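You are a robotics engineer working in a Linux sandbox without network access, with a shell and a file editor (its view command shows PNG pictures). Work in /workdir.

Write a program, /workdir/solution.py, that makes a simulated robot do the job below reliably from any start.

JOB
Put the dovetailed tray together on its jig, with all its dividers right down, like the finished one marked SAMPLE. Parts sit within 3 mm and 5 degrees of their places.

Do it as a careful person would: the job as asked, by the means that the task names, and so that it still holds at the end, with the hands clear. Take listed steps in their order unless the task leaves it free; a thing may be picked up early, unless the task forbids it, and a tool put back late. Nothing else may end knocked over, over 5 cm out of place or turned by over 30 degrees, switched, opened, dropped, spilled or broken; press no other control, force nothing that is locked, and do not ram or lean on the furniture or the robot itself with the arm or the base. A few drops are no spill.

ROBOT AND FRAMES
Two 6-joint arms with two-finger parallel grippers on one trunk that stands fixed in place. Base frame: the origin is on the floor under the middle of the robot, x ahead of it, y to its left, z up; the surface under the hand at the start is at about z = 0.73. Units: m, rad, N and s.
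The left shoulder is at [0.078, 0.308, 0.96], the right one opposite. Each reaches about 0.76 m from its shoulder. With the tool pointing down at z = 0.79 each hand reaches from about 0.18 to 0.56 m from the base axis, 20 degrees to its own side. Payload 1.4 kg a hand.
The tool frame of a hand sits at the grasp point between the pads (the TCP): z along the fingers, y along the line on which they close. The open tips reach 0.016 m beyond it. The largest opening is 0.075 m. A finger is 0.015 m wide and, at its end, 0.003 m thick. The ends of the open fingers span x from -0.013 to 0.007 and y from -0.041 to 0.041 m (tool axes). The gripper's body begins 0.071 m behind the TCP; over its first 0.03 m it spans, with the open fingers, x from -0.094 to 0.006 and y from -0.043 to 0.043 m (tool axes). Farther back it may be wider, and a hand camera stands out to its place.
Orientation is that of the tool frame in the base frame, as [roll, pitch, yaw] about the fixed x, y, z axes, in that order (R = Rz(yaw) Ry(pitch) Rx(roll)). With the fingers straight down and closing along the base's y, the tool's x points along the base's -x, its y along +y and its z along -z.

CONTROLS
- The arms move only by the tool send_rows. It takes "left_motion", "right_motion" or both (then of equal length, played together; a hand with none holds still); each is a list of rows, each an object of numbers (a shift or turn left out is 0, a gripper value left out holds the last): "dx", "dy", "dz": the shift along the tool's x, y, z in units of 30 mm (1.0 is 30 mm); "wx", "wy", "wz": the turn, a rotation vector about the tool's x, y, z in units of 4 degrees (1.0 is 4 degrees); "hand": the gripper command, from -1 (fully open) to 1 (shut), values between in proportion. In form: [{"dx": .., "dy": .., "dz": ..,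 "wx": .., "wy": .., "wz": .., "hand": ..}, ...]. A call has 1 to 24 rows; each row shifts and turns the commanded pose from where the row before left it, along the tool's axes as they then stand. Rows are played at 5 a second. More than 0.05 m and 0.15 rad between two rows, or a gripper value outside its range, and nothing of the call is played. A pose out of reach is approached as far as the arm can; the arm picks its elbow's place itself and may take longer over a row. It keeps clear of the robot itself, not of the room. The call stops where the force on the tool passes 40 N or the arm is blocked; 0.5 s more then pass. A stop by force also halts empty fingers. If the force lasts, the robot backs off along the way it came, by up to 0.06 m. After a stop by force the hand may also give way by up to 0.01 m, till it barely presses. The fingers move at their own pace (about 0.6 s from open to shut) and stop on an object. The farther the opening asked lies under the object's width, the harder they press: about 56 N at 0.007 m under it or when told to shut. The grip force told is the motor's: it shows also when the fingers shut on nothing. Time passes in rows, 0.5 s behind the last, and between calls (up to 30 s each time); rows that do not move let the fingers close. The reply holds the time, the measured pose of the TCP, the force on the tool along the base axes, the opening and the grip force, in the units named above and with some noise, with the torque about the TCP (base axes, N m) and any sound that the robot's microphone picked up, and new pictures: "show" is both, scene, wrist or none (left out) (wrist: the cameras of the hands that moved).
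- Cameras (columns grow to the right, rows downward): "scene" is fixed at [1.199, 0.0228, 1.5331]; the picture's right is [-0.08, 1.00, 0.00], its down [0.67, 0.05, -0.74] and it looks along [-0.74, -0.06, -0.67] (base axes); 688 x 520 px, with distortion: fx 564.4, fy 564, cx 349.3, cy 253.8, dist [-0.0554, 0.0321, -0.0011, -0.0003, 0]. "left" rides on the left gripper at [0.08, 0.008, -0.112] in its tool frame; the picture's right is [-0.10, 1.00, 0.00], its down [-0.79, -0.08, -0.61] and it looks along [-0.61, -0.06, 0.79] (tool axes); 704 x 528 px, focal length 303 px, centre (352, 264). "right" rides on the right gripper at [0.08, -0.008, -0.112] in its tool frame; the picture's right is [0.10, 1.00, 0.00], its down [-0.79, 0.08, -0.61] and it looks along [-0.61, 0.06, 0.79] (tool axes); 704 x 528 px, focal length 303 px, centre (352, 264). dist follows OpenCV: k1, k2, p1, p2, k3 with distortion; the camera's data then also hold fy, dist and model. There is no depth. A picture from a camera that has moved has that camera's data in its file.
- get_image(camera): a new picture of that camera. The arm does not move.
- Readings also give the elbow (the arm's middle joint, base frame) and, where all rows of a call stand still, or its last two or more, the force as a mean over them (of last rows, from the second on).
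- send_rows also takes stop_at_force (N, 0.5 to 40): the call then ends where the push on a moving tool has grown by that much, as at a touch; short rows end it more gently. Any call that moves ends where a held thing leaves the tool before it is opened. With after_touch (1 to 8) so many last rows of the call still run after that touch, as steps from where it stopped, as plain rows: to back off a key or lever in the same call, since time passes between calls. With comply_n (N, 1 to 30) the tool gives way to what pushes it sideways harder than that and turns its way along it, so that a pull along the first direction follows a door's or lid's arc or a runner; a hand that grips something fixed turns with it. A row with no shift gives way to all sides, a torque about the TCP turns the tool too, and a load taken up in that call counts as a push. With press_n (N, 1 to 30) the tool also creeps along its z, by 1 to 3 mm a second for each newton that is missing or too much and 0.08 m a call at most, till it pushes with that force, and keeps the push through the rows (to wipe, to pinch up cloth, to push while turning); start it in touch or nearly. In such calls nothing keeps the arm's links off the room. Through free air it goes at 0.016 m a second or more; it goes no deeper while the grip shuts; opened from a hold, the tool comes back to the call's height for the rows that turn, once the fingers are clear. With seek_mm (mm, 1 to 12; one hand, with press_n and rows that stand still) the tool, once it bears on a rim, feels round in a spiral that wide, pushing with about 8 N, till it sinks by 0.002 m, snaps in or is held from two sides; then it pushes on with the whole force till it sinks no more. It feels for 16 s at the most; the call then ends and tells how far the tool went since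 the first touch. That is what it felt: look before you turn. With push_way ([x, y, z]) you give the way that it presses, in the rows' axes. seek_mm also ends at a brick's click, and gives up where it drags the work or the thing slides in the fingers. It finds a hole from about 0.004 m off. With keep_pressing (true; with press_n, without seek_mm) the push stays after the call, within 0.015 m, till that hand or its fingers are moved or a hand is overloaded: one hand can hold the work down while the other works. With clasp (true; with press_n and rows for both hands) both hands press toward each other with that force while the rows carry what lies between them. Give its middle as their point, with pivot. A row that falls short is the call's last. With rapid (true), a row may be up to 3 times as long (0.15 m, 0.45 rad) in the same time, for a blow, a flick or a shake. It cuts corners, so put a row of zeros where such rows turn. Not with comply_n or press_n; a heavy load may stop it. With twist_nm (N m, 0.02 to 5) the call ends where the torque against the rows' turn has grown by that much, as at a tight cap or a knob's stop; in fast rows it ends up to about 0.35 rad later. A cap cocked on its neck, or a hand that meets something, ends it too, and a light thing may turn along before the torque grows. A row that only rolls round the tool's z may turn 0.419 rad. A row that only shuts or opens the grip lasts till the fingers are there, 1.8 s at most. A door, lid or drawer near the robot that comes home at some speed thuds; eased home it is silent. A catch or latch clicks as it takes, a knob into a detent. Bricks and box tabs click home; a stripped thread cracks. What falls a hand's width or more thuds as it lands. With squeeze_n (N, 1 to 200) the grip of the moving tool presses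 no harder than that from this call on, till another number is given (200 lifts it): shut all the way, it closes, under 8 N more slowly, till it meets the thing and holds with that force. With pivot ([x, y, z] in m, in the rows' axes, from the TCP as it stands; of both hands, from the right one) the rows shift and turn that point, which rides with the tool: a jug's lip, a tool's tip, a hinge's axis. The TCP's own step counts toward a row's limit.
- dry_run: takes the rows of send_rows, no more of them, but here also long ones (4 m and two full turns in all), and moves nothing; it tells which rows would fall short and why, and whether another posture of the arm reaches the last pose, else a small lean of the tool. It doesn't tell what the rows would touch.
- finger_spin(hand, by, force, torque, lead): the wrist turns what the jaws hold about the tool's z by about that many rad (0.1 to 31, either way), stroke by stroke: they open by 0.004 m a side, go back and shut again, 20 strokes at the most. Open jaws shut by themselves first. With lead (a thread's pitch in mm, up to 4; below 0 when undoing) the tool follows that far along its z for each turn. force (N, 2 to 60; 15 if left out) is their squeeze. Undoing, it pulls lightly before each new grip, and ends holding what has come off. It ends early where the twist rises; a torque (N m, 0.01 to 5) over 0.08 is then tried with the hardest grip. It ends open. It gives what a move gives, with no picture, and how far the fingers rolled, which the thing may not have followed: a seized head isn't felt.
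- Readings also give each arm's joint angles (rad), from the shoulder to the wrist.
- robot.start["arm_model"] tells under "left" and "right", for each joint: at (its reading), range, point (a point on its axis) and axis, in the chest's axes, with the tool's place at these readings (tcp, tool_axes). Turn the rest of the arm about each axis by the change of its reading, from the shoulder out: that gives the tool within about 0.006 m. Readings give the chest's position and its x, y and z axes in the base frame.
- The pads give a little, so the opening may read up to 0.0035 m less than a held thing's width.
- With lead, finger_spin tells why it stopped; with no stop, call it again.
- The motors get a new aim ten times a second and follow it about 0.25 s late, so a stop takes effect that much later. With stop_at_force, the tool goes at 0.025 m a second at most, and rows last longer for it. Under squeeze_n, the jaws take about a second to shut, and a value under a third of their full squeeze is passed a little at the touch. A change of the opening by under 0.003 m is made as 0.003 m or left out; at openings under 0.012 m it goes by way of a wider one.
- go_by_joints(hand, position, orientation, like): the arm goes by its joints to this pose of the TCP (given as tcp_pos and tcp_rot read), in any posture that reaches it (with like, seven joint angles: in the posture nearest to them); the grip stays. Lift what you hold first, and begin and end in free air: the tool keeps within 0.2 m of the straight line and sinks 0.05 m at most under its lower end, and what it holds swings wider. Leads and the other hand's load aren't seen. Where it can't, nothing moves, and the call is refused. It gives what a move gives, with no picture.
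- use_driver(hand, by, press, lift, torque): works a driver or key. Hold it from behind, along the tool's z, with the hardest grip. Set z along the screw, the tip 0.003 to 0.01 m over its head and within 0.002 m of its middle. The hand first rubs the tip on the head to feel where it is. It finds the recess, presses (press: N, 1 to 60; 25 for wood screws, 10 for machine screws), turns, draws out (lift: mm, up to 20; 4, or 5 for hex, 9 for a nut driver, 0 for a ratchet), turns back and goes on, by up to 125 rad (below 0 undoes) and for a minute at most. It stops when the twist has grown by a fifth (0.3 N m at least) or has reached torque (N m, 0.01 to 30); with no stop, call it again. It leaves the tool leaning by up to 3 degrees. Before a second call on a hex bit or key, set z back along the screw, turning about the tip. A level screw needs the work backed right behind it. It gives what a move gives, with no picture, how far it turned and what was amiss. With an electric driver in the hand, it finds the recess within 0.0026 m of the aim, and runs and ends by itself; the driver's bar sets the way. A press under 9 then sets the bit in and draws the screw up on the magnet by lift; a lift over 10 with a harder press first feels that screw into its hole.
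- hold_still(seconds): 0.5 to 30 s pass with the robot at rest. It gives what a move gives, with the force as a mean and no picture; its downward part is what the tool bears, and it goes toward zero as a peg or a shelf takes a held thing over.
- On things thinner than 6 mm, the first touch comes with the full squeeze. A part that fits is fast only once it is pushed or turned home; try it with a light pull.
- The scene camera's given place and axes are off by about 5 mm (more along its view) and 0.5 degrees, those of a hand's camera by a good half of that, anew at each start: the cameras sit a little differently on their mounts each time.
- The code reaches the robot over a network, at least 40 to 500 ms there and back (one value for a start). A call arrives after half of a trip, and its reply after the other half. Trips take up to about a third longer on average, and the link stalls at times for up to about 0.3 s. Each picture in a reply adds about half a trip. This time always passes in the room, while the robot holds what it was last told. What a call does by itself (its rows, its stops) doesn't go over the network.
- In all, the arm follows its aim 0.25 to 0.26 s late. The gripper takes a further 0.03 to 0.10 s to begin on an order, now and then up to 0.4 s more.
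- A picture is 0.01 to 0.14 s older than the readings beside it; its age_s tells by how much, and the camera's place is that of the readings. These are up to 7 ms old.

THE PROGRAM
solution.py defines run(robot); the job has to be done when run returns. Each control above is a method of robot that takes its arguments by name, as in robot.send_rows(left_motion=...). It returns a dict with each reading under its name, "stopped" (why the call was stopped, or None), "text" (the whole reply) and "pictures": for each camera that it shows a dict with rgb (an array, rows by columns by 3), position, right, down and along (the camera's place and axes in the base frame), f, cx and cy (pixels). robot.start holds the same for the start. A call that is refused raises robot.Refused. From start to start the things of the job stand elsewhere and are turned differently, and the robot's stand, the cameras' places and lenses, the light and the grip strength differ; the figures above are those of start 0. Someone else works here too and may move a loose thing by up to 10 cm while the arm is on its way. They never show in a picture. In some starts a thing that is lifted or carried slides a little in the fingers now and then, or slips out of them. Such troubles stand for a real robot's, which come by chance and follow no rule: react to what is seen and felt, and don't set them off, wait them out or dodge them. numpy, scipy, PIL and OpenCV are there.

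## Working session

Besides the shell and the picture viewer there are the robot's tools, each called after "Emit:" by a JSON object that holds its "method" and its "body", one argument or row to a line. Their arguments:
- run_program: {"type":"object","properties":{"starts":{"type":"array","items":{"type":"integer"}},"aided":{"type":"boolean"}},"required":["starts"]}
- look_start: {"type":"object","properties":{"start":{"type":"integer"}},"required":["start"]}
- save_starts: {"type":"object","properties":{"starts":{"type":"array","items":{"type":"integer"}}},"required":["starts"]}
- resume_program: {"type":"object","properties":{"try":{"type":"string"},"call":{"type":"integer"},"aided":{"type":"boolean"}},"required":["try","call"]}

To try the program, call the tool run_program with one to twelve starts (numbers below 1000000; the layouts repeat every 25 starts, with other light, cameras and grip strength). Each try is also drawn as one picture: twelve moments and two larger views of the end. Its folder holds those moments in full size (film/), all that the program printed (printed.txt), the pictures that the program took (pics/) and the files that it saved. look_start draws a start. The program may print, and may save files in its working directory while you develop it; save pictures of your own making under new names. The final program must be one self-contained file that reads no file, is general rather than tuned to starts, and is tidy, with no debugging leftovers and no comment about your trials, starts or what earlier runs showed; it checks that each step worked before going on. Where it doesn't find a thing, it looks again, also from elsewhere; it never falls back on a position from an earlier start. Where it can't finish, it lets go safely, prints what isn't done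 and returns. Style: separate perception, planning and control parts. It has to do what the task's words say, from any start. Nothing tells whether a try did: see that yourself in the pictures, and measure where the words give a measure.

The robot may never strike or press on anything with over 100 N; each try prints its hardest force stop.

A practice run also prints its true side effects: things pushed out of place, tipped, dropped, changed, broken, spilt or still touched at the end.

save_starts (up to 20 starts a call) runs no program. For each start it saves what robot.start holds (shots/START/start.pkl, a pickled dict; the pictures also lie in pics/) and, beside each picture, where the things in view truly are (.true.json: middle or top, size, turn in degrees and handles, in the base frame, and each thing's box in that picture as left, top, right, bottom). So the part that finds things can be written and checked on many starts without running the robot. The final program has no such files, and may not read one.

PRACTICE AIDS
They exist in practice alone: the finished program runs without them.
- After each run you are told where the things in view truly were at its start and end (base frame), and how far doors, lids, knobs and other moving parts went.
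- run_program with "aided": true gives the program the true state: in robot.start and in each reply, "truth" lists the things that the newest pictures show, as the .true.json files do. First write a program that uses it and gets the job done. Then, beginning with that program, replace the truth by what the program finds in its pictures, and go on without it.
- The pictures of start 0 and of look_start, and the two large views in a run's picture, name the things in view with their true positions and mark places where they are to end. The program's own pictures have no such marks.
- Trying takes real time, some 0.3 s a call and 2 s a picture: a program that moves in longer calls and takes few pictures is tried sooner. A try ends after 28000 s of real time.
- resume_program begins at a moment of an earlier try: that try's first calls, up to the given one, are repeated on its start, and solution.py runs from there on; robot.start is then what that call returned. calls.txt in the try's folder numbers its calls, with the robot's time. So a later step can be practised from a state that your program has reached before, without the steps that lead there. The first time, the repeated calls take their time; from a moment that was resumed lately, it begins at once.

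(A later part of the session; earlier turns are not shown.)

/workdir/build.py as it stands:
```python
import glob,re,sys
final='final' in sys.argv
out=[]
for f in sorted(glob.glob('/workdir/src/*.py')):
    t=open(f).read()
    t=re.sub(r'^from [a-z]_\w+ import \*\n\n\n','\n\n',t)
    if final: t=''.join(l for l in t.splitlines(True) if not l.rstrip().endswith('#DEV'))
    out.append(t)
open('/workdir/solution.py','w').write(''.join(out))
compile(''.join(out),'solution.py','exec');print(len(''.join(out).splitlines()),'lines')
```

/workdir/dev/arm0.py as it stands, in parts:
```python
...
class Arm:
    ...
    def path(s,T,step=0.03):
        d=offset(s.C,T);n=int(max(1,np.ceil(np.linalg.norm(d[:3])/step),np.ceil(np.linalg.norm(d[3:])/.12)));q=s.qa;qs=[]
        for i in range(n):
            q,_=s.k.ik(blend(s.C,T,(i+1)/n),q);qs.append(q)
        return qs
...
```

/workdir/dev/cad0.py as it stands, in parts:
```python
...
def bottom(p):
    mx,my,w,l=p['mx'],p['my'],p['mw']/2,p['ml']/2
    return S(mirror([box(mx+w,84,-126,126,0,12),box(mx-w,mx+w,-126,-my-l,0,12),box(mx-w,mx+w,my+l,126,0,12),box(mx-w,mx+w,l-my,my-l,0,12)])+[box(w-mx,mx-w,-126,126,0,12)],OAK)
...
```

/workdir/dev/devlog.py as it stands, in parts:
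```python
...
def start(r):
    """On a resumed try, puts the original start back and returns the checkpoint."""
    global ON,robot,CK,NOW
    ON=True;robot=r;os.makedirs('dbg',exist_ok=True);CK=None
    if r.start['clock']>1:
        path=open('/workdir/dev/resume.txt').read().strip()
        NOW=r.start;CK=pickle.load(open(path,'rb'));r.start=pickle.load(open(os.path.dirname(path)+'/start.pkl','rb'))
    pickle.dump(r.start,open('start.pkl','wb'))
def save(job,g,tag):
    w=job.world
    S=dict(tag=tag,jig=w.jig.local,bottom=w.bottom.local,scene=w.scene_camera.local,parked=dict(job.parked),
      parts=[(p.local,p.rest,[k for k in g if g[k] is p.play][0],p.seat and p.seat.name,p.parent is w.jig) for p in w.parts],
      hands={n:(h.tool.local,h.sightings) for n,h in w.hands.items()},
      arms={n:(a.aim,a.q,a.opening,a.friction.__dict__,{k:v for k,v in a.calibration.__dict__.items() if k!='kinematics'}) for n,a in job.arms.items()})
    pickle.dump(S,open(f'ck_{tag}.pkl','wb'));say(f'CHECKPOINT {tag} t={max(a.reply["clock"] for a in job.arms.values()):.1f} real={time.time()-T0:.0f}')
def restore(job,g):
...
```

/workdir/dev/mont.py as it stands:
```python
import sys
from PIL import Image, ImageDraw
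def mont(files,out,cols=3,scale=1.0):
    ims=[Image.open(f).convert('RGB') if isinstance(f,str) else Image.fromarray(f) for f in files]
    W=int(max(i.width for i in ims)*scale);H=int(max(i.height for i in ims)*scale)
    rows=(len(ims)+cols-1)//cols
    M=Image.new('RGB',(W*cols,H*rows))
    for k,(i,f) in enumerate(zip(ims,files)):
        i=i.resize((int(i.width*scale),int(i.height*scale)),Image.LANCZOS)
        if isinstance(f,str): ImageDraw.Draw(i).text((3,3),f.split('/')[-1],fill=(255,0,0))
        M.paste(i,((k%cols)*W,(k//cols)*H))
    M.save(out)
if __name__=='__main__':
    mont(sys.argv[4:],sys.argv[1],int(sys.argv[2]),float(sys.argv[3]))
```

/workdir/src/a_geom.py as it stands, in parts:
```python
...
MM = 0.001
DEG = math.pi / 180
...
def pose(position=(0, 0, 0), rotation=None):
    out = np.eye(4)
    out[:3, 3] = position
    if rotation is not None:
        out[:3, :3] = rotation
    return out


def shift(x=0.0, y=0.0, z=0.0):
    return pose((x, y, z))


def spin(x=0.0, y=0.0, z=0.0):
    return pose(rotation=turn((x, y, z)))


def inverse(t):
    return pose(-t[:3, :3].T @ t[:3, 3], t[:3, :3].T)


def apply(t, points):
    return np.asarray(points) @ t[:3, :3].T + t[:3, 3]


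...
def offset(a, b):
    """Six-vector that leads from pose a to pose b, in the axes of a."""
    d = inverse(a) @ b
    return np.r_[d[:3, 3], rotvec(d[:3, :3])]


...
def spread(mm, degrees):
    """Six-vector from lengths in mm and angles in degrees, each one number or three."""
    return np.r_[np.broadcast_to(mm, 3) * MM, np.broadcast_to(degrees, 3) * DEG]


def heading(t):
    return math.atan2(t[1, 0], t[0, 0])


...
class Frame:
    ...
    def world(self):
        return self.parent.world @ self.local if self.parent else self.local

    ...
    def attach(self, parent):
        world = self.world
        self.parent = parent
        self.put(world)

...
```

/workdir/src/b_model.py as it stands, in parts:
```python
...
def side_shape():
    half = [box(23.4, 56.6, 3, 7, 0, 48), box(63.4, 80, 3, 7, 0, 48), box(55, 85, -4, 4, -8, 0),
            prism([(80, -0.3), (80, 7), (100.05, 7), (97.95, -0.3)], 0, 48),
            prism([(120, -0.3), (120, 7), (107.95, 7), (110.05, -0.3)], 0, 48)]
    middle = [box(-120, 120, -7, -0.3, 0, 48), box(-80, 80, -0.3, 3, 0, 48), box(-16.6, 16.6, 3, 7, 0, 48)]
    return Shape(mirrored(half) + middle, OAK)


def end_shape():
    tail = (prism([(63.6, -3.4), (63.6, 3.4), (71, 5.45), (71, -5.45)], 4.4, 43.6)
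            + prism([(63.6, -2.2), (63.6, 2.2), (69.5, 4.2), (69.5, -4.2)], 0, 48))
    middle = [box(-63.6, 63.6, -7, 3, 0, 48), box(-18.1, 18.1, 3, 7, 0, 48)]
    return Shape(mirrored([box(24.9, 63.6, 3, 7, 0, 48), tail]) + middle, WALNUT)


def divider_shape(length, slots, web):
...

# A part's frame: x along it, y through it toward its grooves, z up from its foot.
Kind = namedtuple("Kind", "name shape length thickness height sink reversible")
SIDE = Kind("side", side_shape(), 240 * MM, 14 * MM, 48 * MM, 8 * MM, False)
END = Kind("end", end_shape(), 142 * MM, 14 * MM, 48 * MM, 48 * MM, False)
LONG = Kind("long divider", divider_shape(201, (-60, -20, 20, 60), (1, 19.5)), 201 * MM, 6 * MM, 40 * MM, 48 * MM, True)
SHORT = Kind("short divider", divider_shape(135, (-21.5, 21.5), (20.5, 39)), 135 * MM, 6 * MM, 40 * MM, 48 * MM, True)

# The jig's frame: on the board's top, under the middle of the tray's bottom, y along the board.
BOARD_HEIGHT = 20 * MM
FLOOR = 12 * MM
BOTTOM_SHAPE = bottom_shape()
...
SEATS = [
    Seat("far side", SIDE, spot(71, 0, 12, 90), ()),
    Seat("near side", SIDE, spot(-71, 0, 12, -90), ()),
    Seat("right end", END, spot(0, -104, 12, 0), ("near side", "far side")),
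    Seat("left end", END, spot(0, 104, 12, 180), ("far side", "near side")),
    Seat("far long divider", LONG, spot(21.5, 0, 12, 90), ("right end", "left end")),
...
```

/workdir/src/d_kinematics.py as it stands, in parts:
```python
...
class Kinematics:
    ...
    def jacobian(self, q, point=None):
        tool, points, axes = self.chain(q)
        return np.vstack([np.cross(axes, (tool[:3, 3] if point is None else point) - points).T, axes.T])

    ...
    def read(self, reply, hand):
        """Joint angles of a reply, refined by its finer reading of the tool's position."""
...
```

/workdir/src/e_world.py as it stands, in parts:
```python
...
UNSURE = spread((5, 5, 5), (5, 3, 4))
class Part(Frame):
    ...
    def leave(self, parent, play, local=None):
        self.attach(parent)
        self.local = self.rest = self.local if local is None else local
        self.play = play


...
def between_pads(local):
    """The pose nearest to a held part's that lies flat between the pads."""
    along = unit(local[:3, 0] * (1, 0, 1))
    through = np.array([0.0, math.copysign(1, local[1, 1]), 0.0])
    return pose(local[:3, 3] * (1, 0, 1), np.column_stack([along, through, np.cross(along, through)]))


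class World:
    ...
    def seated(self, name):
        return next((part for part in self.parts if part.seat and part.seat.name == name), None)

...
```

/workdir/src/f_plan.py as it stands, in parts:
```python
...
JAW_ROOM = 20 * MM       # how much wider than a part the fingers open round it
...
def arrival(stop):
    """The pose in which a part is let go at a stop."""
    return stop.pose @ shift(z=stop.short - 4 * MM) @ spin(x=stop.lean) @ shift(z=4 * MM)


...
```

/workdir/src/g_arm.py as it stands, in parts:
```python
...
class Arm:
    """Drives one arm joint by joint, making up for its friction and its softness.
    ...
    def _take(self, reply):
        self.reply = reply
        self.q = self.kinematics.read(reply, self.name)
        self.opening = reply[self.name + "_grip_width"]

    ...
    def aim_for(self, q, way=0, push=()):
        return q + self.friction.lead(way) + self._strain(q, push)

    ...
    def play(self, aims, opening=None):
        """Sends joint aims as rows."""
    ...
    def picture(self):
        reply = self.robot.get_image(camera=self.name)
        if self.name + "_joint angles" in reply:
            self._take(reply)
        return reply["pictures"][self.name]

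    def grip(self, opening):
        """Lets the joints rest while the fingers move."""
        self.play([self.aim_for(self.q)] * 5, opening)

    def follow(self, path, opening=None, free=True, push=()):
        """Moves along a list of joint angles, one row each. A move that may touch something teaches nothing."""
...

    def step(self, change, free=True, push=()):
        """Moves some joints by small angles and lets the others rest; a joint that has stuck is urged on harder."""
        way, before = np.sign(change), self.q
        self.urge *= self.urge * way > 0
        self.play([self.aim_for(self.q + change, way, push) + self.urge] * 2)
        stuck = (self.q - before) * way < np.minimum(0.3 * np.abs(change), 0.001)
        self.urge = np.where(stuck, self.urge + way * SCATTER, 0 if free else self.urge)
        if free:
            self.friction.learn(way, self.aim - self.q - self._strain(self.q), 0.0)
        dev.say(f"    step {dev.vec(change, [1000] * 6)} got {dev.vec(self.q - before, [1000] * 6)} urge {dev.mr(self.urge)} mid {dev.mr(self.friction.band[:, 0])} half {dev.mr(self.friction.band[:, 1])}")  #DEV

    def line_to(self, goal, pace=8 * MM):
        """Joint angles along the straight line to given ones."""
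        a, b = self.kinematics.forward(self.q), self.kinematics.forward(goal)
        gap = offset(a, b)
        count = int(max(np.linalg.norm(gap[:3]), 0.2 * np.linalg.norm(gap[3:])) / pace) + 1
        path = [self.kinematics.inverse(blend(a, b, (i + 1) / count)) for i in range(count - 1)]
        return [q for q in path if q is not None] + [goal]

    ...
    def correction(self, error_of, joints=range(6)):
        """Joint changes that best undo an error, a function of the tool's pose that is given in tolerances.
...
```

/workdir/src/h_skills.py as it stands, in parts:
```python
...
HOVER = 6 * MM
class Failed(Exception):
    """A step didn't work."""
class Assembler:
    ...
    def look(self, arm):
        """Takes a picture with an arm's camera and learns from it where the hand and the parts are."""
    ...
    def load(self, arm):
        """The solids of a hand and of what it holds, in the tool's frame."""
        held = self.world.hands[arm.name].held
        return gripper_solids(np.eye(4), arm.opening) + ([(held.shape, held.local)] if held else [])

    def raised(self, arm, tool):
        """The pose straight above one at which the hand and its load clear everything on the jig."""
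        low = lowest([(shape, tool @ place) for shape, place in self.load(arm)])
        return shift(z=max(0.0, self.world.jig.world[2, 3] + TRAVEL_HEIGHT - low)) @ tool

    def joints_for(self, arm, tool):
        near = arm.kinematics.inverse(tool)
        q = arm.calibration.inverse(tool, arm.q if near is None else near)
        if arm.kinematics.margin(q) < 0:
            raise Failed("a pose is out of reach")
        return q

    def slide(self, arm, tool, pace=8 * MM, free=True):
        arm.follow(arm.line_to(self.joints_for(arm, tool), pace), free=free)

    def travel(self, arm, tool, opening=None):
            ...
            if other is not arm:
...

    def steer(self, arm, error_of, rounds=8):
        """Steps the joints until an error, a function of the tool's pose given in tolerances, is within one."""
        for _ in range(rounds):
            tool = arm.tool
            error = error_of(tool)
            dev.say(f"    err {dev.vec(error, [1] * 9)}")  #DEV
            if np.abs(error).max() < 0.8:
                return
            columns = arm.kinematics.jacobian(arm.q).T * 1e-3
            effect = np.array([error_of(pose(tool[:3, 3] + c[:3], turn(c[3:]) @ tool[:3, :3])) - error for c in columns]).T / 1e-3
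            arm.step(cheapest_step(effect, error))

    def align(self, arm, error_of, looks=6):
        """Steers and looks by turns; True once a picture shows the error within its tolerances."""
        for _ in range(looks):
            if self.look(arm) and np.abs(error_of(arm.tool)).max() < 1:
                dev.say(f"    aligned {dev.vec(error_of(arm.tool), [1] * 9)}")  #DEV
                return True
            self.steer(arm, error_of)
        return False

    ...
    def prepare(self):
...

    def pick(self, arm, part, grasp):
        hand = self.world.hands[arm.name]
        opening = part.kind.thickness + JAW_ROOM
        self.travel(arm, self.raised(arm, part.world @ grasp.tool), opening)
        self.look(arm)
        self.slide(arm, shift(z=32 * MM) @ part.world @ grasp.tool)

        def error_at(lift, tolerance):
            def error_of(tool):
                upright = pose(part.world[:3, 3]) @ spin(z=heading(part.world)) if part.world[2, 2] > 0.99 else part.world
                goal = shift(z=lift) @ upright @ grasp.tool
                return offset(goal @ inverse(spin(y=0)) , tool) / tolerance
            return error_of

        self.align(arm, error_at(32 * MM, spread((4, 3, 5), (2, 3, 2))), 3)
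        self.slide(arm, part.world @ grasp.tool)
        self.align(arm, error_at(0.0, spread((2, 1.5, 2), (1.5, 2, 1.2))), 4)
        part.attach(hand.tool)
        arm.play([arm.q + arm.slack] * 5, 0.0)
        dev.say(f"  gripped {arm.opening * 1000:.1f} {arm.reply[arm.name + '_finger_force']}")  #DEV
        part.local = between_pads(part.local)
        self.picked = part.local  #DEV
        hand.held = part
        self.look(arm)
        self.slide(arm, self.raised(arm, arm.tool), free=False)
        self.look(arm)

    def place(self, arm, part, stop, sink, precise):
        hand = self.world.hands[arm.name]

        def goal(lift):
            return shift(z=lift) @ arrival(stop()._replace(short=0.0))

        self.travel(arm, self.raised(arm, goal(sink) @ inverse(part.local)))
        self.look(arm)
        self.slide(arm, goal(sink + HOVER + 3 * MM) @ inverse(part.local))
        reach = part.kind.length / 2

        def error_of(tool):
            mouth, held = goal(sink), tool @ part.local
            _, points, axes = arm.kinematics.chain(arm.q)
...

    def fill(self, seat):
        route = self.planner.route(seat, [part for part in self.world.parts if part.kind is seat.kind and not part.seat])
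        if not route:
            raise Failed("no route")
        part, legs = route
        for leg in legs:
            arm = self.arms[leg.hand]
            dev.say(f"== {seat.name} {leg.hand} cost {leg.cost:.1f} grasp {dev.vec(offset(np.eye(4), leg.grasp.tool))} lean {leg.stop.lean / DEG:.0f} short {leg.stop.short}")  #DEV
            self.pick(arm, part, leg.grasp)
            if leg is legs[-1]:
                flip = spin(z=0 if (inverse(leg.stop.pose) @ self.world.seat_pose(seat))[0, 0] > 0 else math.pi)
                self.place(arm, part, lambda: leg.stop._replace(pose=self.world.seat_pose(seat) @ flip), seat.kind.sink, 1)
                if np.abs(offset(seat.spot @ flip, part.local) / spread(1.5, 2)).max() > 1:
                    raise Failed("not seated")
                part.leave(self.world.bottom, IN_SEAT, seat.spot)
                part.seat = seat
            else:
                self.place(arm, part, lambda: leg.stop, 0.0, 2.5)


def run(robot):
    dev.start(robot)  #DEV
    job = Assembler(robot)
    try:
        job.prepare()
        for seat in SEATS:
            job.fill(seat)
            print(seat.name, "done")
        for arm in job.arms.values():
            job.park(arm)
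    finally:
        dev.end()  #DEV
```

```bash
cd /workdir && python - <<'EOF'
import re
p='src/f_plan.py';t=open(p).read()
t=t.replace("return stop.pose @ shift(z=stop.short - 4 * MM) @ spin(x=stop.lean) @ shift(z=4 * MM)","return stop.pose @ shift(z=stop.short - SIDE.sink) @ spin(x=stop.lean) @ shift(z=SIDE.sink)")
open(p,'w').write(t)
p='src/b_model.py';t=open(p).read()
t=t.replace('''# A part's frame: x along it, y through it toward its grooves, z up from its foot.
Kind = namedtuple("Kind", "name shape length thickness height sink reversible")
SIDE = Kind("side", side_shape(), 240 * MM, 14 * MM, 48 * MM, 8 * MM, False)
END = Kind("end", end_shape(), 142 * MM, 14 * MM, 48 * MM, 48 * MM, False)
LONG = Kind("long divider", divider_shape(201, (-60, -20, 20, 60), (1, 19.5)), 201 * MM, 6 * MM, 40 * MM, 48 * MM, True)
SHORT = Kind("short divider", divider_shape(135, (-21.5, 21.5), (20.5, 39)), 135 * MM, 6 * MM, 40 * MM, 48 * MM, True)
''','''# A part's frame: x along it, y through it toward its grooves, z up from its foot.
# It enters its seat at x = -reach and x = reach, and then sinks by `sink`.
Kind = namedtuple("Kind", "name shape length thickness height reach sink weight reversible")
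SIDE = Kind("side", side_shape(), *np.array([240, 14, 48, 80, 8]) * MM, 1.1, False)
END = Kind("end", end_shape(), *np.array([142, 14, 48, 68, 48]) * MM, 0.55, False)
LONG = Kind("long divider", divider_shape(201, (-60, -20, 20, 60), (1, 19.5)),
            *np.array([201, 6, 40, 98, 48]) * MM, 0.3, True)
SHORT = Kind("short divider", divider_shape(135, (-21.5, 21.5), (20.5, 39)),
             *np.array([135, 6, 40, 65, 48]) * MM, 0.2, True)
''')
open(p,'w').write(t)

p='src/h_skills.py';t=open(p).read()
a=t.index('    def steer(');b=t.index('    def align(')
t=t[:a]+'''    def steer(self, arm, error_of, rounds=4):
        """Steps the joints until an error, a function of the tool's pose given in tolerances, is within one."""
        for _ in range(rounds):
            error = error_of(arm.tool)
            dev.say(f"    err {dev.vec(error, [1] * 9)}")  #DEV
            if np.abs(error).max() < 0.8:
                return
            arm.step(arm.correction(error_of))

'''+t[b:]
a=t.index('    def pick(');b=t.index('    def fill(')
t=t[:a]+'''    def pick(self, arm, part, grasp):
        hand = self.world.hands[arm.name]
        opening = part.kind.thickness + JAW_ROOM
        self.travel(arm, self.raised(arm, part.world @ grasp.tool), opening)
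        self.look(arm)
        self.slide(arm, shift(z=32 * MM) @ part.world @ grasp.tool)

        def error_at(lift, tolerance):
            def error_of(tool):
                upright = pose(part.world[:3, 3]) @ spin(z=heading(part.world)) if part.world[2, 2] > 0.99 else part.world
                return offset(shift(z=lift) @ upright @ grasp.tool, tool) / tolerance
            return error_of

        self.align(arm, error_at(32 * MM, spread((5, 4, 7), (2, 3, 2))), 3)
        self.slide(arm, part.world @ grasp.tool)
        self.align(arm, error_at(0.0, spread((2.5, 2, 2.5), (1.5, 2, 1.2))), 3)
        part.attach(hand.tool)
        arm.grip(0.0)
        dev.say(f"  gripped {arm.opening * 1000:.1f} {arm.reply[arm.name + '_finger_force']}")  #DEV
        part.local = between_pads(part.local)
        self.picked = part.local  #DEV
        hand.held = part
        self.look(arm)
        arm.burden = [(np.array([0, 0, part.kind.weight]), self.middle(part))]
        self.slide(arm, self.raised(arm, arm.tool), free=False)
        self.look(arm)

    @staticmethod
    def middle(part):
        return apply(part.local, (0, 0, part.kind.height / 2))

    @staticmethod
    def misfit(part, stop, tool):
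        """Six-vector from the place of a held part's foot at a stop to where it is."""
        foot = shift(z=part.shape.low[2])
        return offset(stop.pose @ foot, tool @ part.local @ foot @ spin(x=-stop.lean))

    def land(self, arm, part, stop, sink, leeway):
        """Lowers a held part into the mouth of its seat, dragging it over the rim where it misses."""
        reach = part.kind.reach

        def hover():
            self.slide(arm, shift(z=sink + HOVER + 2 * MM) @ arrival(stop()._replace(short=0.0)) @ inverse(part.local), free=not attempt)

        def lateral(miss):
            return np.array([miss[0], miss[1] - miss[5] * reach, miss[1] + miss[5] * reach])

        def fall(tool):
            """How the foot shifts as the shoulder alone lowers it, per metre of height."""
            motion = arm.kinematics.jacobian(arm.q, apply(tool @ part.local, (0, 0, 0)))[:3, SHOULDER]
            return stop().pose[:3, :3].T @ motion / motion[2], motion[2]

        def in_air(tool):
            miss = self.misfit(part, stop(), tool)
            height = miss[2] - sink
            miss[:3] -= fall(tool)[0] * height
            return np.r_[lateral(miss) / (1.2, 0.8, 0.8), miss[4] * reach / 2, (height - HOVER) / 5, miss[3] / DEG / 2000] / MM / leeway

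        def on_rim(tool):
            return lateral(self.misfit(part, stop(), tool)) / (0.6, 0.25, 0.25) / MM

        attempt = steers = drags = 0
        hover()
        for attempt in range(24):
            self.look(arm)
            miss = self.misfit(part, stop(), arm.tool)
            low, high = miss[2] - sink - abs(miss[4]) * reach, miss[2] - sink + abs(miss[4]) * reach
            dev.say(f"  land: lat {dev.vec(lateral(miss), [1000] * 3)} low {low * 1000:.1f} high {high * 1000:.1f} pitch {miss[4] / DEG:.1f} roll {miss[3] / DEG:.1f}")  #DEV
            if high < -3 * MM if sink else low < 0.7 * MM:
                return
            down = -np.eye(6)[SHOULDER] / fall(arm.tool)[1]
            if low > 0.8 * MM:
                if np.abs(in_air(arm.tool)[:4]).max() > 1 + 0.25 * steers:
                    steers += 1
                    self.steer(arm, in_air)
                else:
                    arm.follow([arm.q + down * (high + 4 * MM) * share for share in (0.25, 0.5, 0.75, 1)], free=False)
            elif np.abs(lateral(miss)).max() > 3.5 * MM or drags > 5:
                steers = drags = 0
                hover()
            else:
                drags += 1
                along, *across = np.clip(-lateral(miss) / (1.0, 0.5, 0.5) / MM, -1, 1) * (0.15 + 0.15 * drags)
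                push = [(stop().pose[:3, :3] @ (along, side, 0), apply(part.local, (sign * reach, 0, 0)))
                        for sign, side in zip((-1, 1), across)]
                arm.step(arm.correction(on_rim, (SWING, PITCH, ROLL, TWIST)) + down * 4 * MM, False, push, rows=5)
        raise Failed("it doesn't go in")

    def sink(self, arm, part, stop):
        for force in (0.0 if stop().short else 1.0, 2.0, 5.0, 9.0):
            miss = self.misfit(part, stop(), arm.tool)
            if miss[2] + abs(miss[4]) * part.kind.reach < (stop().short + 3 * MM if stop().short else 0.7 * MM):
                break
            goal = self.joints_for(arm, shift(z=-1 * MM) @ arrival(stop()) @ inverse(part.local))
            arm.follow(arm.line_to(goal, 5 * MM), free=False, push=[(np.array([0, 0, -force]), self.middle(part))])
            self.look(arm)
            dev.say(f"  sunk {force} {dev.vec(self.misfit(part, stop(), arm.tool))}")  #DEV

    def place(self, arm, part, stop, sink, leeway):
        hand = self.world.hands[arm.name]
        self.travel(arm, self.raised(arm, shift(z=sink) @ arrival(stop()._replace(short=0.0)) @ inverse(part.local)))
        self.look(arm)
        self.land(arm, part, stop, sink, leeway)
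        if sink:
            self.sink(arm, part, stop)
        arm.burden = []
        arm.grip(part.kind.thickness + JAW_ROOM * 0.7)
        hand.held = None
        part.leave(self.world.bottom, UNSURE)
        if stop().short:
            part.leave(self.world.bottom, UNSURE, inverse(self.world.bottom.world) @ stop().pose)
        self.look(arm)
        dev.say(f"  released {dev.vec(offset(stop().pose, part.world))}")  #DEV
        self.slide(arm, self.raised(arm, arm.tool))
        self.look(arm)
        dev.say(f"  left {dev.vec(offset(stop().pose, part.world))}")  #DEV

'''+t[b:]
t=t.replace('''        job.prepare()
        for seat in SEATS:
            job.fill(seat)
''','''        if not dev.restore(job, globals()):  #DEV
            job.prepare()
        for seat in SEATS:
            if job.world.seated(seat.name): continue  #DEV
            dev.save(job, globals(), SEATS.index(seat))  #DEV
            job.fill(seat)
''').replace("np.abs(offset(seat.spot @ flip, part.local) / spread(1.5, 2)).max() > 1","np.abs(offset(seat.spot @ flip, part.local) / spread(2.5, 4)).max() > 1")
open(p,'w').write(t)
p='src/g_arm.py';t=open(p).read()
t=t.replace("def step(self, change, free=True, push=()):","def step(self, change, free=True, push=(), rows=1):")
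t=t.replace("        self.play([self.aim_for(self.q + change, way, push) + self.urge] * 2)\n","""        aim = self.aim_for(self.q + change, way, push) + self.urge
        self.play([*np.linspace(self.aim, aim, rows + 1)[1:], aim])
""")
open(p,'w').write(t)
EOF
python build.py
```

```text
1474 lines
```

Emit:
{"method": "run_program", "body": {
  "starts": [3,5]
}}

```text
start 3: the program crashed; ended at 330 s after 214 calls; force stops 0; side effects: none; picture: runs/010_start3/film.png
truly, at the start (base frame, m): tray side middle [0.51, 0.345, 0.78], turned 0.0 degrees; tray side middle [0.51, 0.295, 0.78], turned 0.0 degrees; tray end middle [0.48, -0.311, 0.784], turned -90.0 degrees; tray end middle [0.48, -0.356, 0.784], turned -90.0 degrees; long divider middle [0.51, 0.249, 0.78], turned 0.0 degrees; long divider middle [0.51, 0.205, 0.78], turned 0.0 degrees; short divider middle [0.48, -0.163, 0.78], turned 0.0 degrees; short divider middle [0.48, -0.199, 0.78], turned 0.0 degrees; short divider middle [0.48, -0.235, 0.78], turned 0.0 degrees; short divider middle [0.48, -0.271, 0.78], turned 0.0 degrees
truly, at the end (base frame, m): tray side middle [0.409, 0.006, 0.782], turned -90.0 degrees; tray side middle [0.551, 0.005, 0.782], turned 90.0 degrees; tray end middle [0.48, -0.099, 0.786], turned 90.0 degrees; tray end middle [0.48, 0.109, 0.786], turned -90.0 degrees; long divider middle [0.51, 0.249, 0.78], turned 0.0 degrees; long divider middle [0.51, 0.205, 0.78], turned 0.0 degrees; short divider middle [0.48, -0.163, 0.78], turned 0.0 degrees; short divider middle [0.48, -0.199, 0.78], turned 0.0 degrees; short divider middle [0.48, -0.235, 0.78], turned 0.0 degrees; short divider middle [0.48, -0.271, 0.78], turned 0.0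 degrees; tray bottom middle [0.48, 0.005, 0.756], turned -90.0 degrees; dovetail jig board middle [0.51, 0.005, 0.752], turned -90.0 degrees; finished sample middle [0.801, 0.071, 0.76], turned -86.0 degrees
far side done
near side done
right end done
Traceback (most recent call last):
  File "solution.py", line 1469, in run
    job.fill(seat)
    ~~~~~~~~^^^^^^
  File "solution.py", line 1453, in fill
    raise Failed("not seated")
<run_path>.Failed: not seated

start 5: the program crashed; ended at 117 s after 92 calls; force stops 1, the hardest at 58 N; side effects: dovetail bottom is still touched; dovetail side1 is still touched; picture: runs/010_start5/film.png
truly, at the start (base frame, m): tray side middle [0.51, 0.395, 0.78], turned 0.0 degrees; tray side middle [0.51, 0.345, 0.78], turned 0.0 degrees; tray end middle [0.48, -0.261, 0.784], turned -90.0 degrees; tray end middle [0.48, -0.306, 0.784], turned -90.0 degrees; long divider middle [0.51, 0.299, 0.78], turned 0.0 degrees; long divider middle [0.51, 0.255, 0.78], turned 0.0 degrees; short divider middle [0.48, -0.113, 0.78], turned 0.0 degrees; short divider middle [0.48, -0.149, 0.78], turned 0.0 degrees; short divider middle [0.48, -0.185, 0.78], turned 0.0 degrees; short divider middle [0.48, -0.221, 0.78], turned 0.0 degrees
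truly, at the end (base frame, m): tray side middle [0.51, 0.395, 0.78], turned 0.0 degrees; tray side middle [0.548, 0.055, 0.783], turned 90.0 degrees; tray end middle [0.48, -0.261, 0.784], turned -90.0 degrees; tray end middle [0.48, -0.306, 0.784], turned -90.0 degrees; long divider middle [0.51, 0.299, 0.78], turned 0.0 degrees; long divider middle [0.51, 0.255, 0.78], turned 0.0 degrees; short divider middle [0.48, -0.113, 0.78], turned 0.0 degrees; short divider middle [0.48, -0.149, 0.78], turned 0.0 degrees; short divider middle [0.48, -0.185, 0.78], turned 0.0 degrees; short divider middle [0.48, -0.221, 0.78], turned 0.0 degrees; dovetail jig board middle [0.51, 0.055, 0.752], turned -90.0 degrees; tray bottom middle [0.48, 0.055, 0.756], turned -90.0 degrees; finished sample middle [0.785, 0.004, 0.76], turned -89.0 degrees
Traceback (most recent call last):
  File "solution.py", line 1469, in run
    job.fill(seat)
    ~~~~~~~~^^^^^^
  File "solution.py", line 1451, in fill
    self.place(arm, part, lambda: leg.stop._replace(pose=self.world.seat_pose(seat) @ flip), seat.kind.sink, 1)
    ~~~~~~~~~~^^^^^^^^^^^^^^^^^^^^^^^^^^^^^^^^^^^^^^^^^^^^^^^^^^^^^^^^^^^^^^^^^^^^^^^^^^^^^^^^^^^^^^^^^^^^^^^^^
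  File "solution.py", line 1429, in place
    arm.grip(part.kind.thickness + JAW_ROOM * 0.7)
    ~~~~~~~~^^^^^^^^^^^^^^^^^^^^^^^^^^^^^^^^^^^^^^
  File "solution.py", line 1127, in grip
    self.play([self.aim_for(self.q)] * 5, opening)
    ~~~~~~~~~^^^^^^^^^^^^^^^^^^^^^^^^^^^^^^^^^^^^^
  File "solution.py", line 1117, in play
    raise Interrupted(self.reply["stopped"])
<run_path>.Interrupted: None
```

```bash
cd /workdir; grep -E "CHECK|==|land:|sunk|released|left \[|gripped|STOP" runs/010_start3/dev.txt | cut -c1-200; echo; tail -32 runs/010_start5/dev.txt | cut -c1-260
```

```text
mount left [2.5 2.0 7.8 -0.2 0.0 0.0]
CHECKPOINT 0 t=35.7 real=42
== far side left cost 0.0 grasp [-2.9 0.0 34.3 0.0 166.0 0.0] lean 0 short 0.0
  gripped 13.4 58.2
  land: lat [0.5 -4.2 -3.5] low 13.4 high 13.4 pitch -0.0 roll -1.0
  land: lat [-2.2 1.6 2.5] low -0.4 high 1.6 pitch 0.7 roll 0.6
  released [-1.8 0.2 -0.3 -1.9 -0.5 0.5]
  left [-2.0 2.0 -0.8 0.2 -0.4 0.5]
== far side right cost 1.2 grasp [-38.5 0.0 33.3 0.0 145.0 0.0] lean -3 short 0.0
  gripped 13.4 57.6
  land: lat [3.3 -1.9 -0.9] low 9.7 high 10.7 pitch -0.4 roll -0.8
  land: lat [-1.5 -1.8 -2.0] low 0.7 high 3.4 pitch 1.0 roll -0.6
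  land: lat [3.9 5.6 6.3] low 0.0 high 1.3 pitch -0.4 roll 1.5
  land: lat [2.3 3.5 4.1] low -0.0 high 0.1 pitch -0.0 roll 0.8
  land: lat [-0.6 3.4 4.6] low 2.4 high 3.2 pitch 0.3 roll 0.9
  land: lat [1.0 -3.4 -2.3] low 8.0 high 8.2 pitch -0.1 roll -0.3
  land: lat [1.2 -2.7 -1.6] low -0.0 high 0.1 pitch 0.1 roll 0.1
  land: lat [0.1 0.9 0.8] low -1.7 high -0.7 pitch 0.4 roll 1.3
  land: lat [0.0 -0.2 0.0] low -5.3 high -3.6 pitch 0.6 roll 1.2
  sunk 1.0 [1.4 -0.0 0.8 0.4 -0.4 0.2]
  sunk 2.0 [1.0 -0.2 0.4 0.2 -0.2 0.1]
  released [0.9 0.3 -0.0 0.1 -0.2 0.1]
  left [-0.5 -1.3 0.1 -0.3 -0.0 0.1]
CHECKPOINT 1 t=127.3 real=226
== near side left cost 0.0 grasp [-2.9 0.0 34.3 0.0 166.0 0.0] lean 0 short 0.0
  gripped 13.4 58.0
  land: lat [2.1 -1.2 -2.3] low 6.7 high 7.3 pitch -0.2 roll 0.0
  land: lat [1.7 4.5 4.3] low 6.8 high 7.5 pitch 0.2 roll 1.3
  land: lat [-0.1 -0.3 -0.6] low 0.7 high 2.3 pitch 0.6 roll 0.1
  land: lat [0.7 2.2 1.9] low 0.0 high 1.1 pitch 0.4 roll 0.5
  land: lat [-0.7 -2.5 -0.9] low -1.1 high 0.6 pitch 0.6 roll -0.4
  land: lat [0.9 0.3 0.3] low -3.7 high -2.8 pitch 0.3 roll -0.1
  land: lat [-0.1 -0.8 -0.7] low -6.5 high -4.1 pitch 0.9 roll -0.7
  sunk 1.0 [-0.1 -0.7 0.0 -0.6 -0.2 -0.0]
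  released [0.4 -1.3 -0.6 -0.6 -0.5 -0.0]
  left [-1.2 -1.8 0.9 -1.2 0.2 -0.0]
CHECKPOINT 2 t=178.9 real=348
== right end right cost 0.8 grasp [3.0 -0.0 35.0 -180.0 0.0 0.0] lean 0 short 0.0
  gripped 13.2 57.7
  land: lat [0.3 -4.1 -4.4] low 10.8 high 11.2 pitch 0.2 roll -0.2
  land: lat [0.2 -2.7 -2.9] low 7.5 high 7.8 pitch 0.1 roll 0.1
  land: lat [-0.6 2.1 1.6] low -0.3 high 0.7 pitch 0.4 roll 1.3
  released [-0.4 1.4 -0.6 -0.2 0.2 -0.0]
  left [-0.8 1.9 -0.4 0.0 0.1 0.1]
== right end right cost 0.0 grasp [-2.9 0.0 34.3 0.0 166.0 0.0] lean 0 short 0.0
  gripped 13.2 57.9
  land: lat [-0.1 -0.2 -0.2] low 8.7 high 9.0 pitch -0.1 roll -0.4
  land: lat [2.4 -1.8 -2.3] low 5.7 high 7.1 pitch -0.6 roll -1.0
  land: lat [2.4 0.8 0.6] low 5.8 high 7.0 pitch -0.5 roll -0.2
  land: lat [0.1 -0.0 0.0] low -5.5 high -3.9 pitch 0.7 roll -0.6
  sunk 1.0 [-0.9 -0.0 0.7 -0.3 0.5 0.0]
  sunk 2.0 [-0.1 0.0 0.1 -0.2 0.1 0.0]
  released [-0.3 -0.3 0.1 -0.3 0.2 -0.1]
  left [1.1 -2.1 -0.9 -2.7 -0.6 -0.1]
CHECKPOINT 3 t=276.3 real=534
== left end right cost 0.7 grasp [38.5 -0.0 33.3 -171.7 0.0 54.1] lean 0 short 0.0
  gripped 13.2 57.9
  land: lat [-3.4 -0.5 -1.1] low 9.6 high 10.5 pitch 0.4 roll -0.5
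  land: lat [0.6 -2.8 -2.7] low 3.0 high 5.3 pitch -1.0 roll -0.9
  land: lat [-0.4 -1.8 -1.1] low 3.9 high 5.4 pitch -0.6 roll -0.4
  land: lat [0.0 -0.9 -0.3] low -3.4 high -0.3 pitch -1.3 roll 0.0
  land: lat [0.9 0.0 0.5] low -4.5 high -2.1 pitch -1.0 roll 0.3
  land: lat [-0.6 0.4 -0.2] low -5.6 high -3.4 pitch -0.9 roll 0.3
  sunk 1.0 [-0.4 0.1 0.0 0.1 0.3 -0.2]
  released [-0.7 1.3 -0.0 1.2 0.3 -0.2]
  left [3.7 0.4 1.5 -0.2 -0.1 -0.1]

  pic 33 t=105 0.96/292 surprise [-2.2 -1.7 -0.2 0.2 -0.2 -0.3] held 0.85/116 [-0.5 -0.2 0.2 -0.2 0.8 -0.2] off [0.0 -0.2 0.0 -0.2 0.0 -0.2]
  land: lat [0.2 -0.2 -0.4] low -1.9 high -1.5 pitch -0.1 roll 0.7
    step [0.0 7.5 0.0 0.0 -3.1 0.0] got [0.2 0.1 0.1 0.0 -1.0 -0.4] urge [0 9 0 0 0 0] mid [3 3 -3 -0 7 3] half [5 25 12 17 13 11]
  pic 34 t=107 0.97/291 surprise [-0.2 -0.2 -0.1 0.0 -0.0 -0.0] held 0.85/117 [-0.5 -0.2 0.2 -0.2 0.8 -0.2] off [0.0 -0.2 0.0 -0.2 0.0 -0.2]
  land: lat [0.2 -0.2 -0.4] low -1.8 high -1.5 pitch -0.1 roll 0.7
    step [0.0 7.5 0.0 0.0 -3.1 0.0] got [0.0 3.7 0.7 -3.1 -3.0 0.3] urge [0 9 0 0 0 0] mid [3 3 -3 -0 7 3] half [5 25 12 17 13 11]
  pic 35 t=109 0.97/288 surprise [0.3 -0.2 -0.0 -0.1 0.0 -0.0] held 0.85/115 [-0.6 -0.2 0.2 -0.2 0.8 -0.2] off [0.0 -0.2 0.0 -0.2 0.0 -0.2]
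  land: lat [-0.6 -0.4 -0.6] low -3.6 high -3.4 pitch 0.1 roll 0.9
  follow left n=2 miss [-2 1 -9 3 2 0] F [12.1, -3.9, -1.0] mid [3 3 -3 -0 7 3] half [5 25 12 17 13 11]
  pic 36 t=111 0.96/267 surprise [0.7 1.7 0.4 -0.3 0.1 0.1] held 0.87/116 [-0.5 -0.2 0.3 -0.2 0.8 -0.2] off [0.0 -0.2 0.0 -0.2 0.0 -0.2]
  sunk 1.0 [-0.1 -0.9 0.9 -0.1 0.1 -0.1]
  follow left n=1 miss [-1 -3 2 -3 1 -2] F [10.4, -3.0, 4.4] mid [3 3 -3 -0 7 3] half [5 25 12 17 13 11]
  pic 37 t=112 0.96/264 surprise [0.8 -0.2 -0.7 0.0 0.2 -0.0] held 0.87/116 [-0.5 -0.2 0.3 -0.2 0.7 -0.2] off [0.0 -0.2 0.0 -0.2 0.0 -0.2]
  sunk 2.0 [-0.0 -1.0 0.9 -0.3 0.1 -0.0]
  follow left n=1 miss [-1 -2 -1 2 3 -1] F [-6.0, 2.6, 8.3] mid [3 3 -3 -0 7 3] half [5 25 12 17 13 11]
  pic 38 t=113 0.96/265 surprise [1.3 -0.6 -0.8 0.2 0.2 0.1] held 0.86/116 [-0.5 -0.2 0.3 -0.2 0.8 -0.2] off [0.0 -0.2 0.0 -0.2 0.0 -0.2]
  sunk 5.0 [-0.1 -1.0 0.9 -0.3 0.1 -0.1]
  follow left n=1 miss [-1 -3 1 5 3 -2] F [-7.0, 2.6, 14.5] mid [3 3 -3 -0 7 3] half [5 25 12 17 13 11]
  pic 39 t=114 0.96/264 surprise [1.5 -1.5 -0.6 0.4 0.3 0.1] held 0.86/117 [-0.5 -0.2 0.3 -0.2 0.8 -0.2] off [0.0 -0.2 0.0 -0.2 0.0 -0.2]
  sunk 9.0 [-0.0 -1.0 0.9 -0.3 0.1 -0.0]
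STOPPED 0 6 clock: 115.8
left_tcp_pos: [0.539, 0.0641, 0.7774]
left_tcp_rot: [-3.106, -0.169, -1.642]
left_wrist_force: [-3.5, 1.8, 2.3]
left_torque: [-0.03, -0.05, -0.01]
left_grip_width: 0.0276
left_finger_force: 0.0
left_joint angles: [0.332, 1.117, 0.0, 0.969, 0.979, 1.417, 1.84]
left_elbow: [0.3031, 0.2159, 1.0762]
right_tcp_pos: [0.3029, -0.4204, 0.9027]
right_tcp_rot: [-3.135, 0.014, -3.14]
right_wrist
```

```bash
cd /workdir && cat > dev/stops.py <<'EOF'
import pickle,sys
L=pickle.load(open(sys.argv[1]+'/log.pkl','rb'))
for x in L:
    if x[0]=='play' and x[4]['stopped']: print(x[4]['stopped'],'\n',[l for l in x[4]['text'].splitlines() if not l.startswith(('left_','right_','chest'))],[k for k in x[4]])
EOF
python dev/stops.py runs/010_start5; tail -8 runs/010_start5/calls.txt; python dev/mont.py pics/a.png 2 0.55 runs/010_start5/dbg/039.jpg $(ls runs/010_start3/dbg/* | tail -3); grep -E "==|land:" runs/010_start5/dev.txt
```

```text
stopped in row 2 (left hand): the force on the tool passed its limit at 58 N (the readings are from after the stop); the commanded pose is now the measured one 
 ['clock: 115.8', "left joints allow a turn about the tool's z of: [0.698, -0.175]", 'stops so far: 1, the hardest at 58 N', 'stopped in row 2 (left hand): the force on the tool passed its limit at 58 N (the readings are from after the stop); the commanded pose is now the measured one'] ['stopped', 'text', 'clock', 'left_tcp_pos', 'left_tcp_rot', 'left_wrist_force', 'left_torque', 'left_grip_width', 'left_finger_force', 'left_joint angles', 'left_elbow', 'right_tcp_pos', 'right_tcp_rot', 'right_wrist_force', 'right_torque', 'right_grip_width', 'right_finger_force', 'right_joint angles', 'right_elbow', "left joints allow a turn about the tool's z of", 'chest position', 'chest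 axes', 'stops so far', 'stopped in row 2 (left hand)']
85 111.9 s send_rows
86 112.0 s get_image
87 113.2 s send_rows
88 113.3 s get_image
89 114.5 s send_rows
90 114.7 s get_image
91 115.8 s send_rows
92 116.6 s go_by_joints
== far side left cost 0.0 grasp [-2.9 0.0 34.3 0.0 166.0 0.0] lean 0 short 0.0
  land: lat [1.6 0.2 0.8] low 10.3 high 12.3 pitch -0.7 roll -0.5
  land: lat [2.0 -3.5 -4.0] low 7.3 high 9.1 pitch -0.6 roll -1.3
  land: lat [-0.1 0.6 -0.0] low -0.3 high -0.1 pitch -0.1 roll -0.1
== far side left cost 2.4 grasp [-2.9 0.0 35.7 -0.0 -166.0 -0.0] lean -6 short 0.0
  land: lat [2.3 7.1 6.9] low 2.0 high 3.5 pitch 0.5 roll 0.9
  land: lat [-2.1 -1.3 -1.9] low 3.7 high 7.7 pitch 1.4 roll -0.8
  land: lat [1.3 -2.1 -1.3] low 3.9 high 5.2 pitch 0.5 roll -0.6
  land: lat [1.8 -0.2 0.5] low 0.4 high 1.7 pitch 0.5 roll -0.2
  land: lat [-9.4 5.7 2.0] low -0.2 high 13.2 pitch 4.8 roll 0.5
  land: lat [3.2 -1.4 -0.7] low 11.1 high 11.1 pitch -0.0 roll 0.1
  land: lat [-1.0 -1.5 -1.7] low 7.5 high 7.8 pitch 0.1 roll -0.1
  land: lat [-0.6 0.2 0.1] low -0.7 high -0.4 pitch 0.1 roll 0.6
  land: lat [0.3 -0.6 -0.6] low -1.4 high -0.9 pitch -0.2 roll 0.6
  land: lat [0.2 -0.2 -0.4] low -1.9 high -1.5 pitch -0.1 roll 0.7
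  land: lat [0.2 -0.2 -0.4] low -1.8 high -1.5 pitch -0.1 roll 0.7
  land: lat [-0.6 -0.4 -0.6] low -3.6 high -3.4 pitch 0.1 roll 0.9
```

View /workdir/pics/a.png

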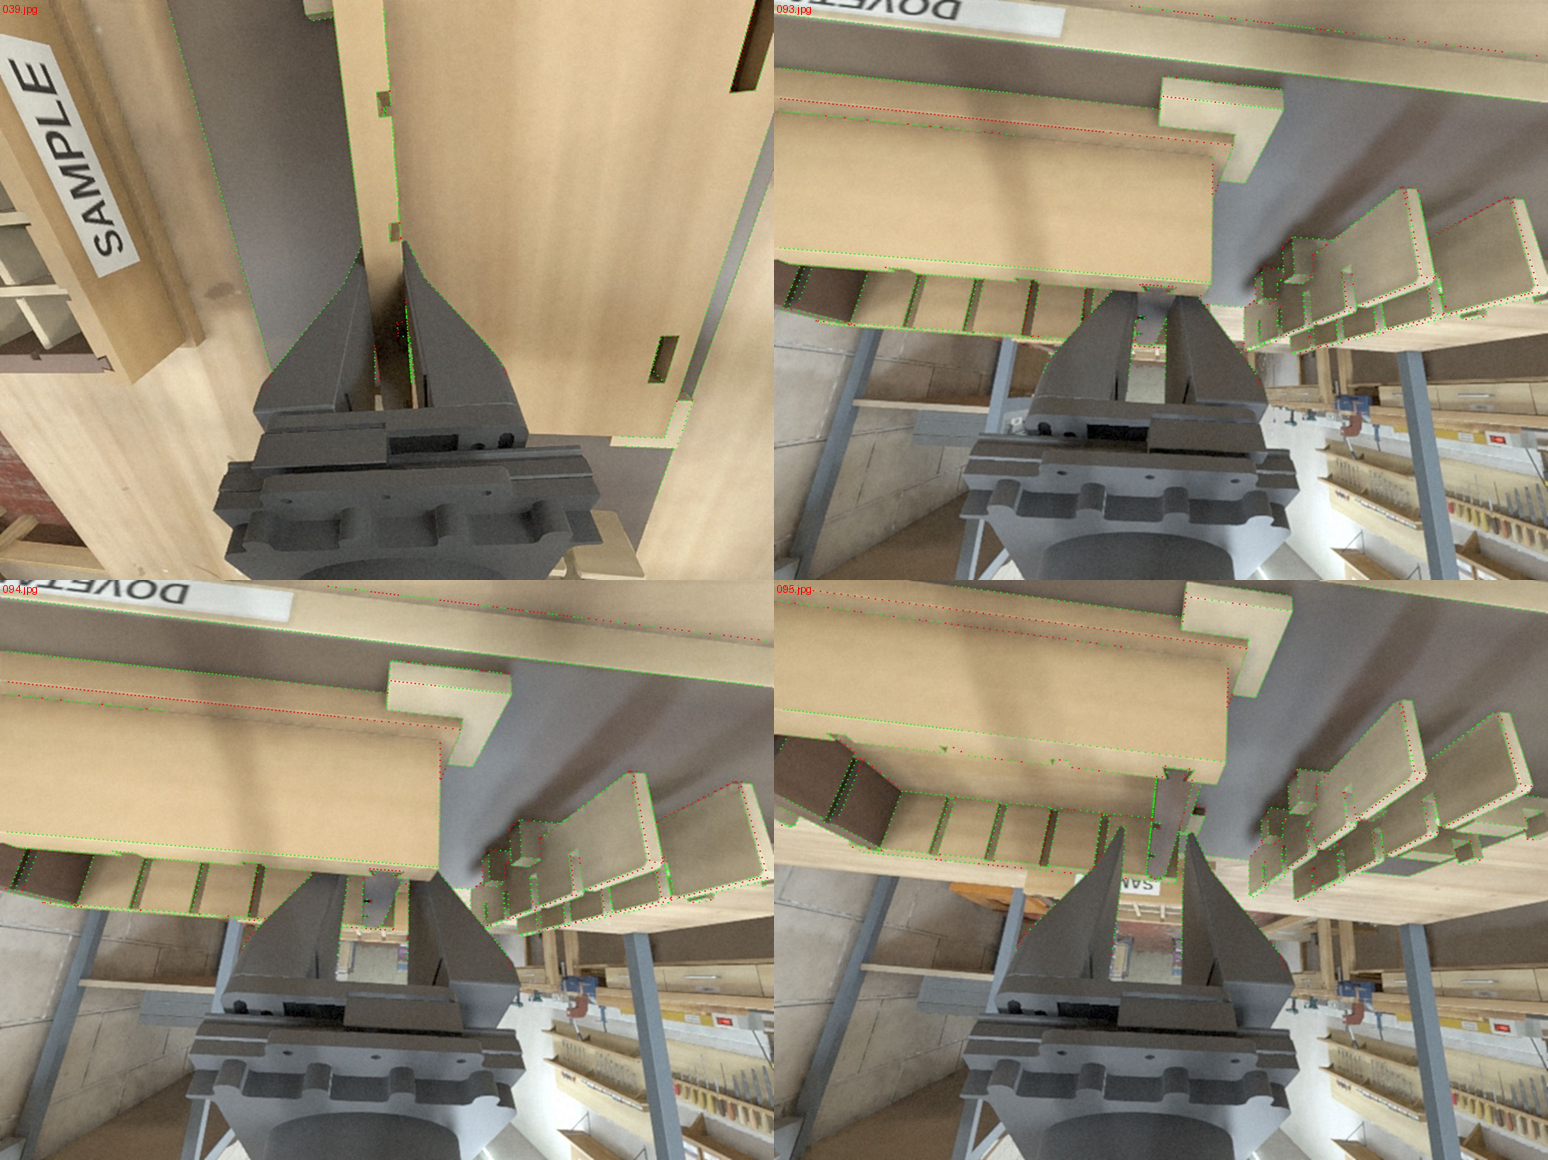

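```bash
cd /workdir && cat > solution.py <<'EOF'
import sys; sys.path.insert(0,'/workdir/src')
from g_arm import *
import pickle
def run(robot):
    now=robot.start;robot.start=pickle.load(open('/workdir/runs/010_start5/start.pkl','rb'))
    L=[x for x in pickle.load(open('/workdir/runs/010_start5/log.pkl','rb')) if x[0]=='play']
    a=Arm(robot,'left');a._take(now);a.aim=L[-2][2];goal=L[-1][2]
    print('aim change',dev.mr(goal-a.aim),'lag',dev.mr(a.aim-a.q))
    def show(t): r=a.reply;print(t,dev.mr(a.q-L[-2][3]),r['left_wrist_force'],r['left_torque'],r['left_grip_width'],r['left_finger_force'],r['stopped'])
    show('now')
    try:
        a.play([goal]*3);show('relaxed')
        a.play([goal]*3,0.028);show('opened')
    except Interrupted: show('stop')
    a.picture()
EOF
```

```text
(no output)
```

Emit:
{"method": "resume_program", "body": {
  "try": "010_start5",
  "call": 90
}}

```text
start 5: the program ran to its end; ended at 118 s after 3 calls; force stops 0; side effects: none; picture: runs/011_start5/film.png
truly, at the start (base frame, m): tray side middle [0.51, 0.395, 0.78], turned 0.0 degrees; tray side middle [0.51, 0.345, 0.78], turned 0.0 degrees; tray end middle [0.48, -0.261, 0.784], turned -90.0 degrees; tray end middle [0.48, -0.306, 0.784], turned -90.0 degrees; long divider middle [0.51, 0.299, 0.78], turned 0.0 degrees; long divider middle [0.51, 0.255, 0.78], turned 0.0 degrees; short divider middle [0.48, -0.113, 0.78], turned 0.0 degrees; short divider middle [0.48, -0.149, 0.78], turned 0.0 degrees; short divider middle [0.48, -0.185, 0.78], turned 0.0 degrees; short divider middle [0.48, -0.221, 0.78], turned 0.0 degrees
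truly, at the end (base frame, m): tray side middle [0.51, 0.395, 0.78], turned 0.0 degrees; tray side middle [0.551, 0.055, 0.782], turned 90.0 degrees; tray end middle [0.48, -0.261, 0.784], turned -90.0 degrees; tray end middle [0.48, -0.306, 0.784], turned -90.0 degrees; long divider middle [0.51, 0.299, 0.78], turned 0.0 degrees; long divider middle [0.51, 0.255, 0.78], turned 0.0 degrees; short divider middle [0.48, -0.113, 0.78], turned 0.0 degrees; short divider middle [0.48, -0.149, 0.78], turned 0.0 degrees; short divider middle [0.48, -0.185, 0.78], turned 0.0 degrees; short divider middle [0.48, -0.221, 0.78], turned 0.0 degrees; dovetail jig board middle [0.51, 0.055, 0.752], turned -90.0 degrees; tray bottom middle [0.48, 0.055, 0.756], turned -90.0 degrees; finished sample middle [0.785, 0.004, 0.76], turned -89.0 degrees
aim change [-1 -106 -43 -56 -96 -10] lag [4 109 40 56 103 13]
now [0 -0 0 -0 0 0] [-6.0, 1.8, 15.4] [0.06, -0.08, -0.1] 0.0135 52.9 None
relaxed [0 -2 -2 -8 -8 0] [-2.8, 0.1, 0.1] [0.05, -0.01, 0.0] 0.0135 53.1 None
opened [0 -2 -2 -8 -5 0] [-1.9, 1.3, 0.1] [-0.08, -0.05, -0.02] 0.0276 0.2 None
```

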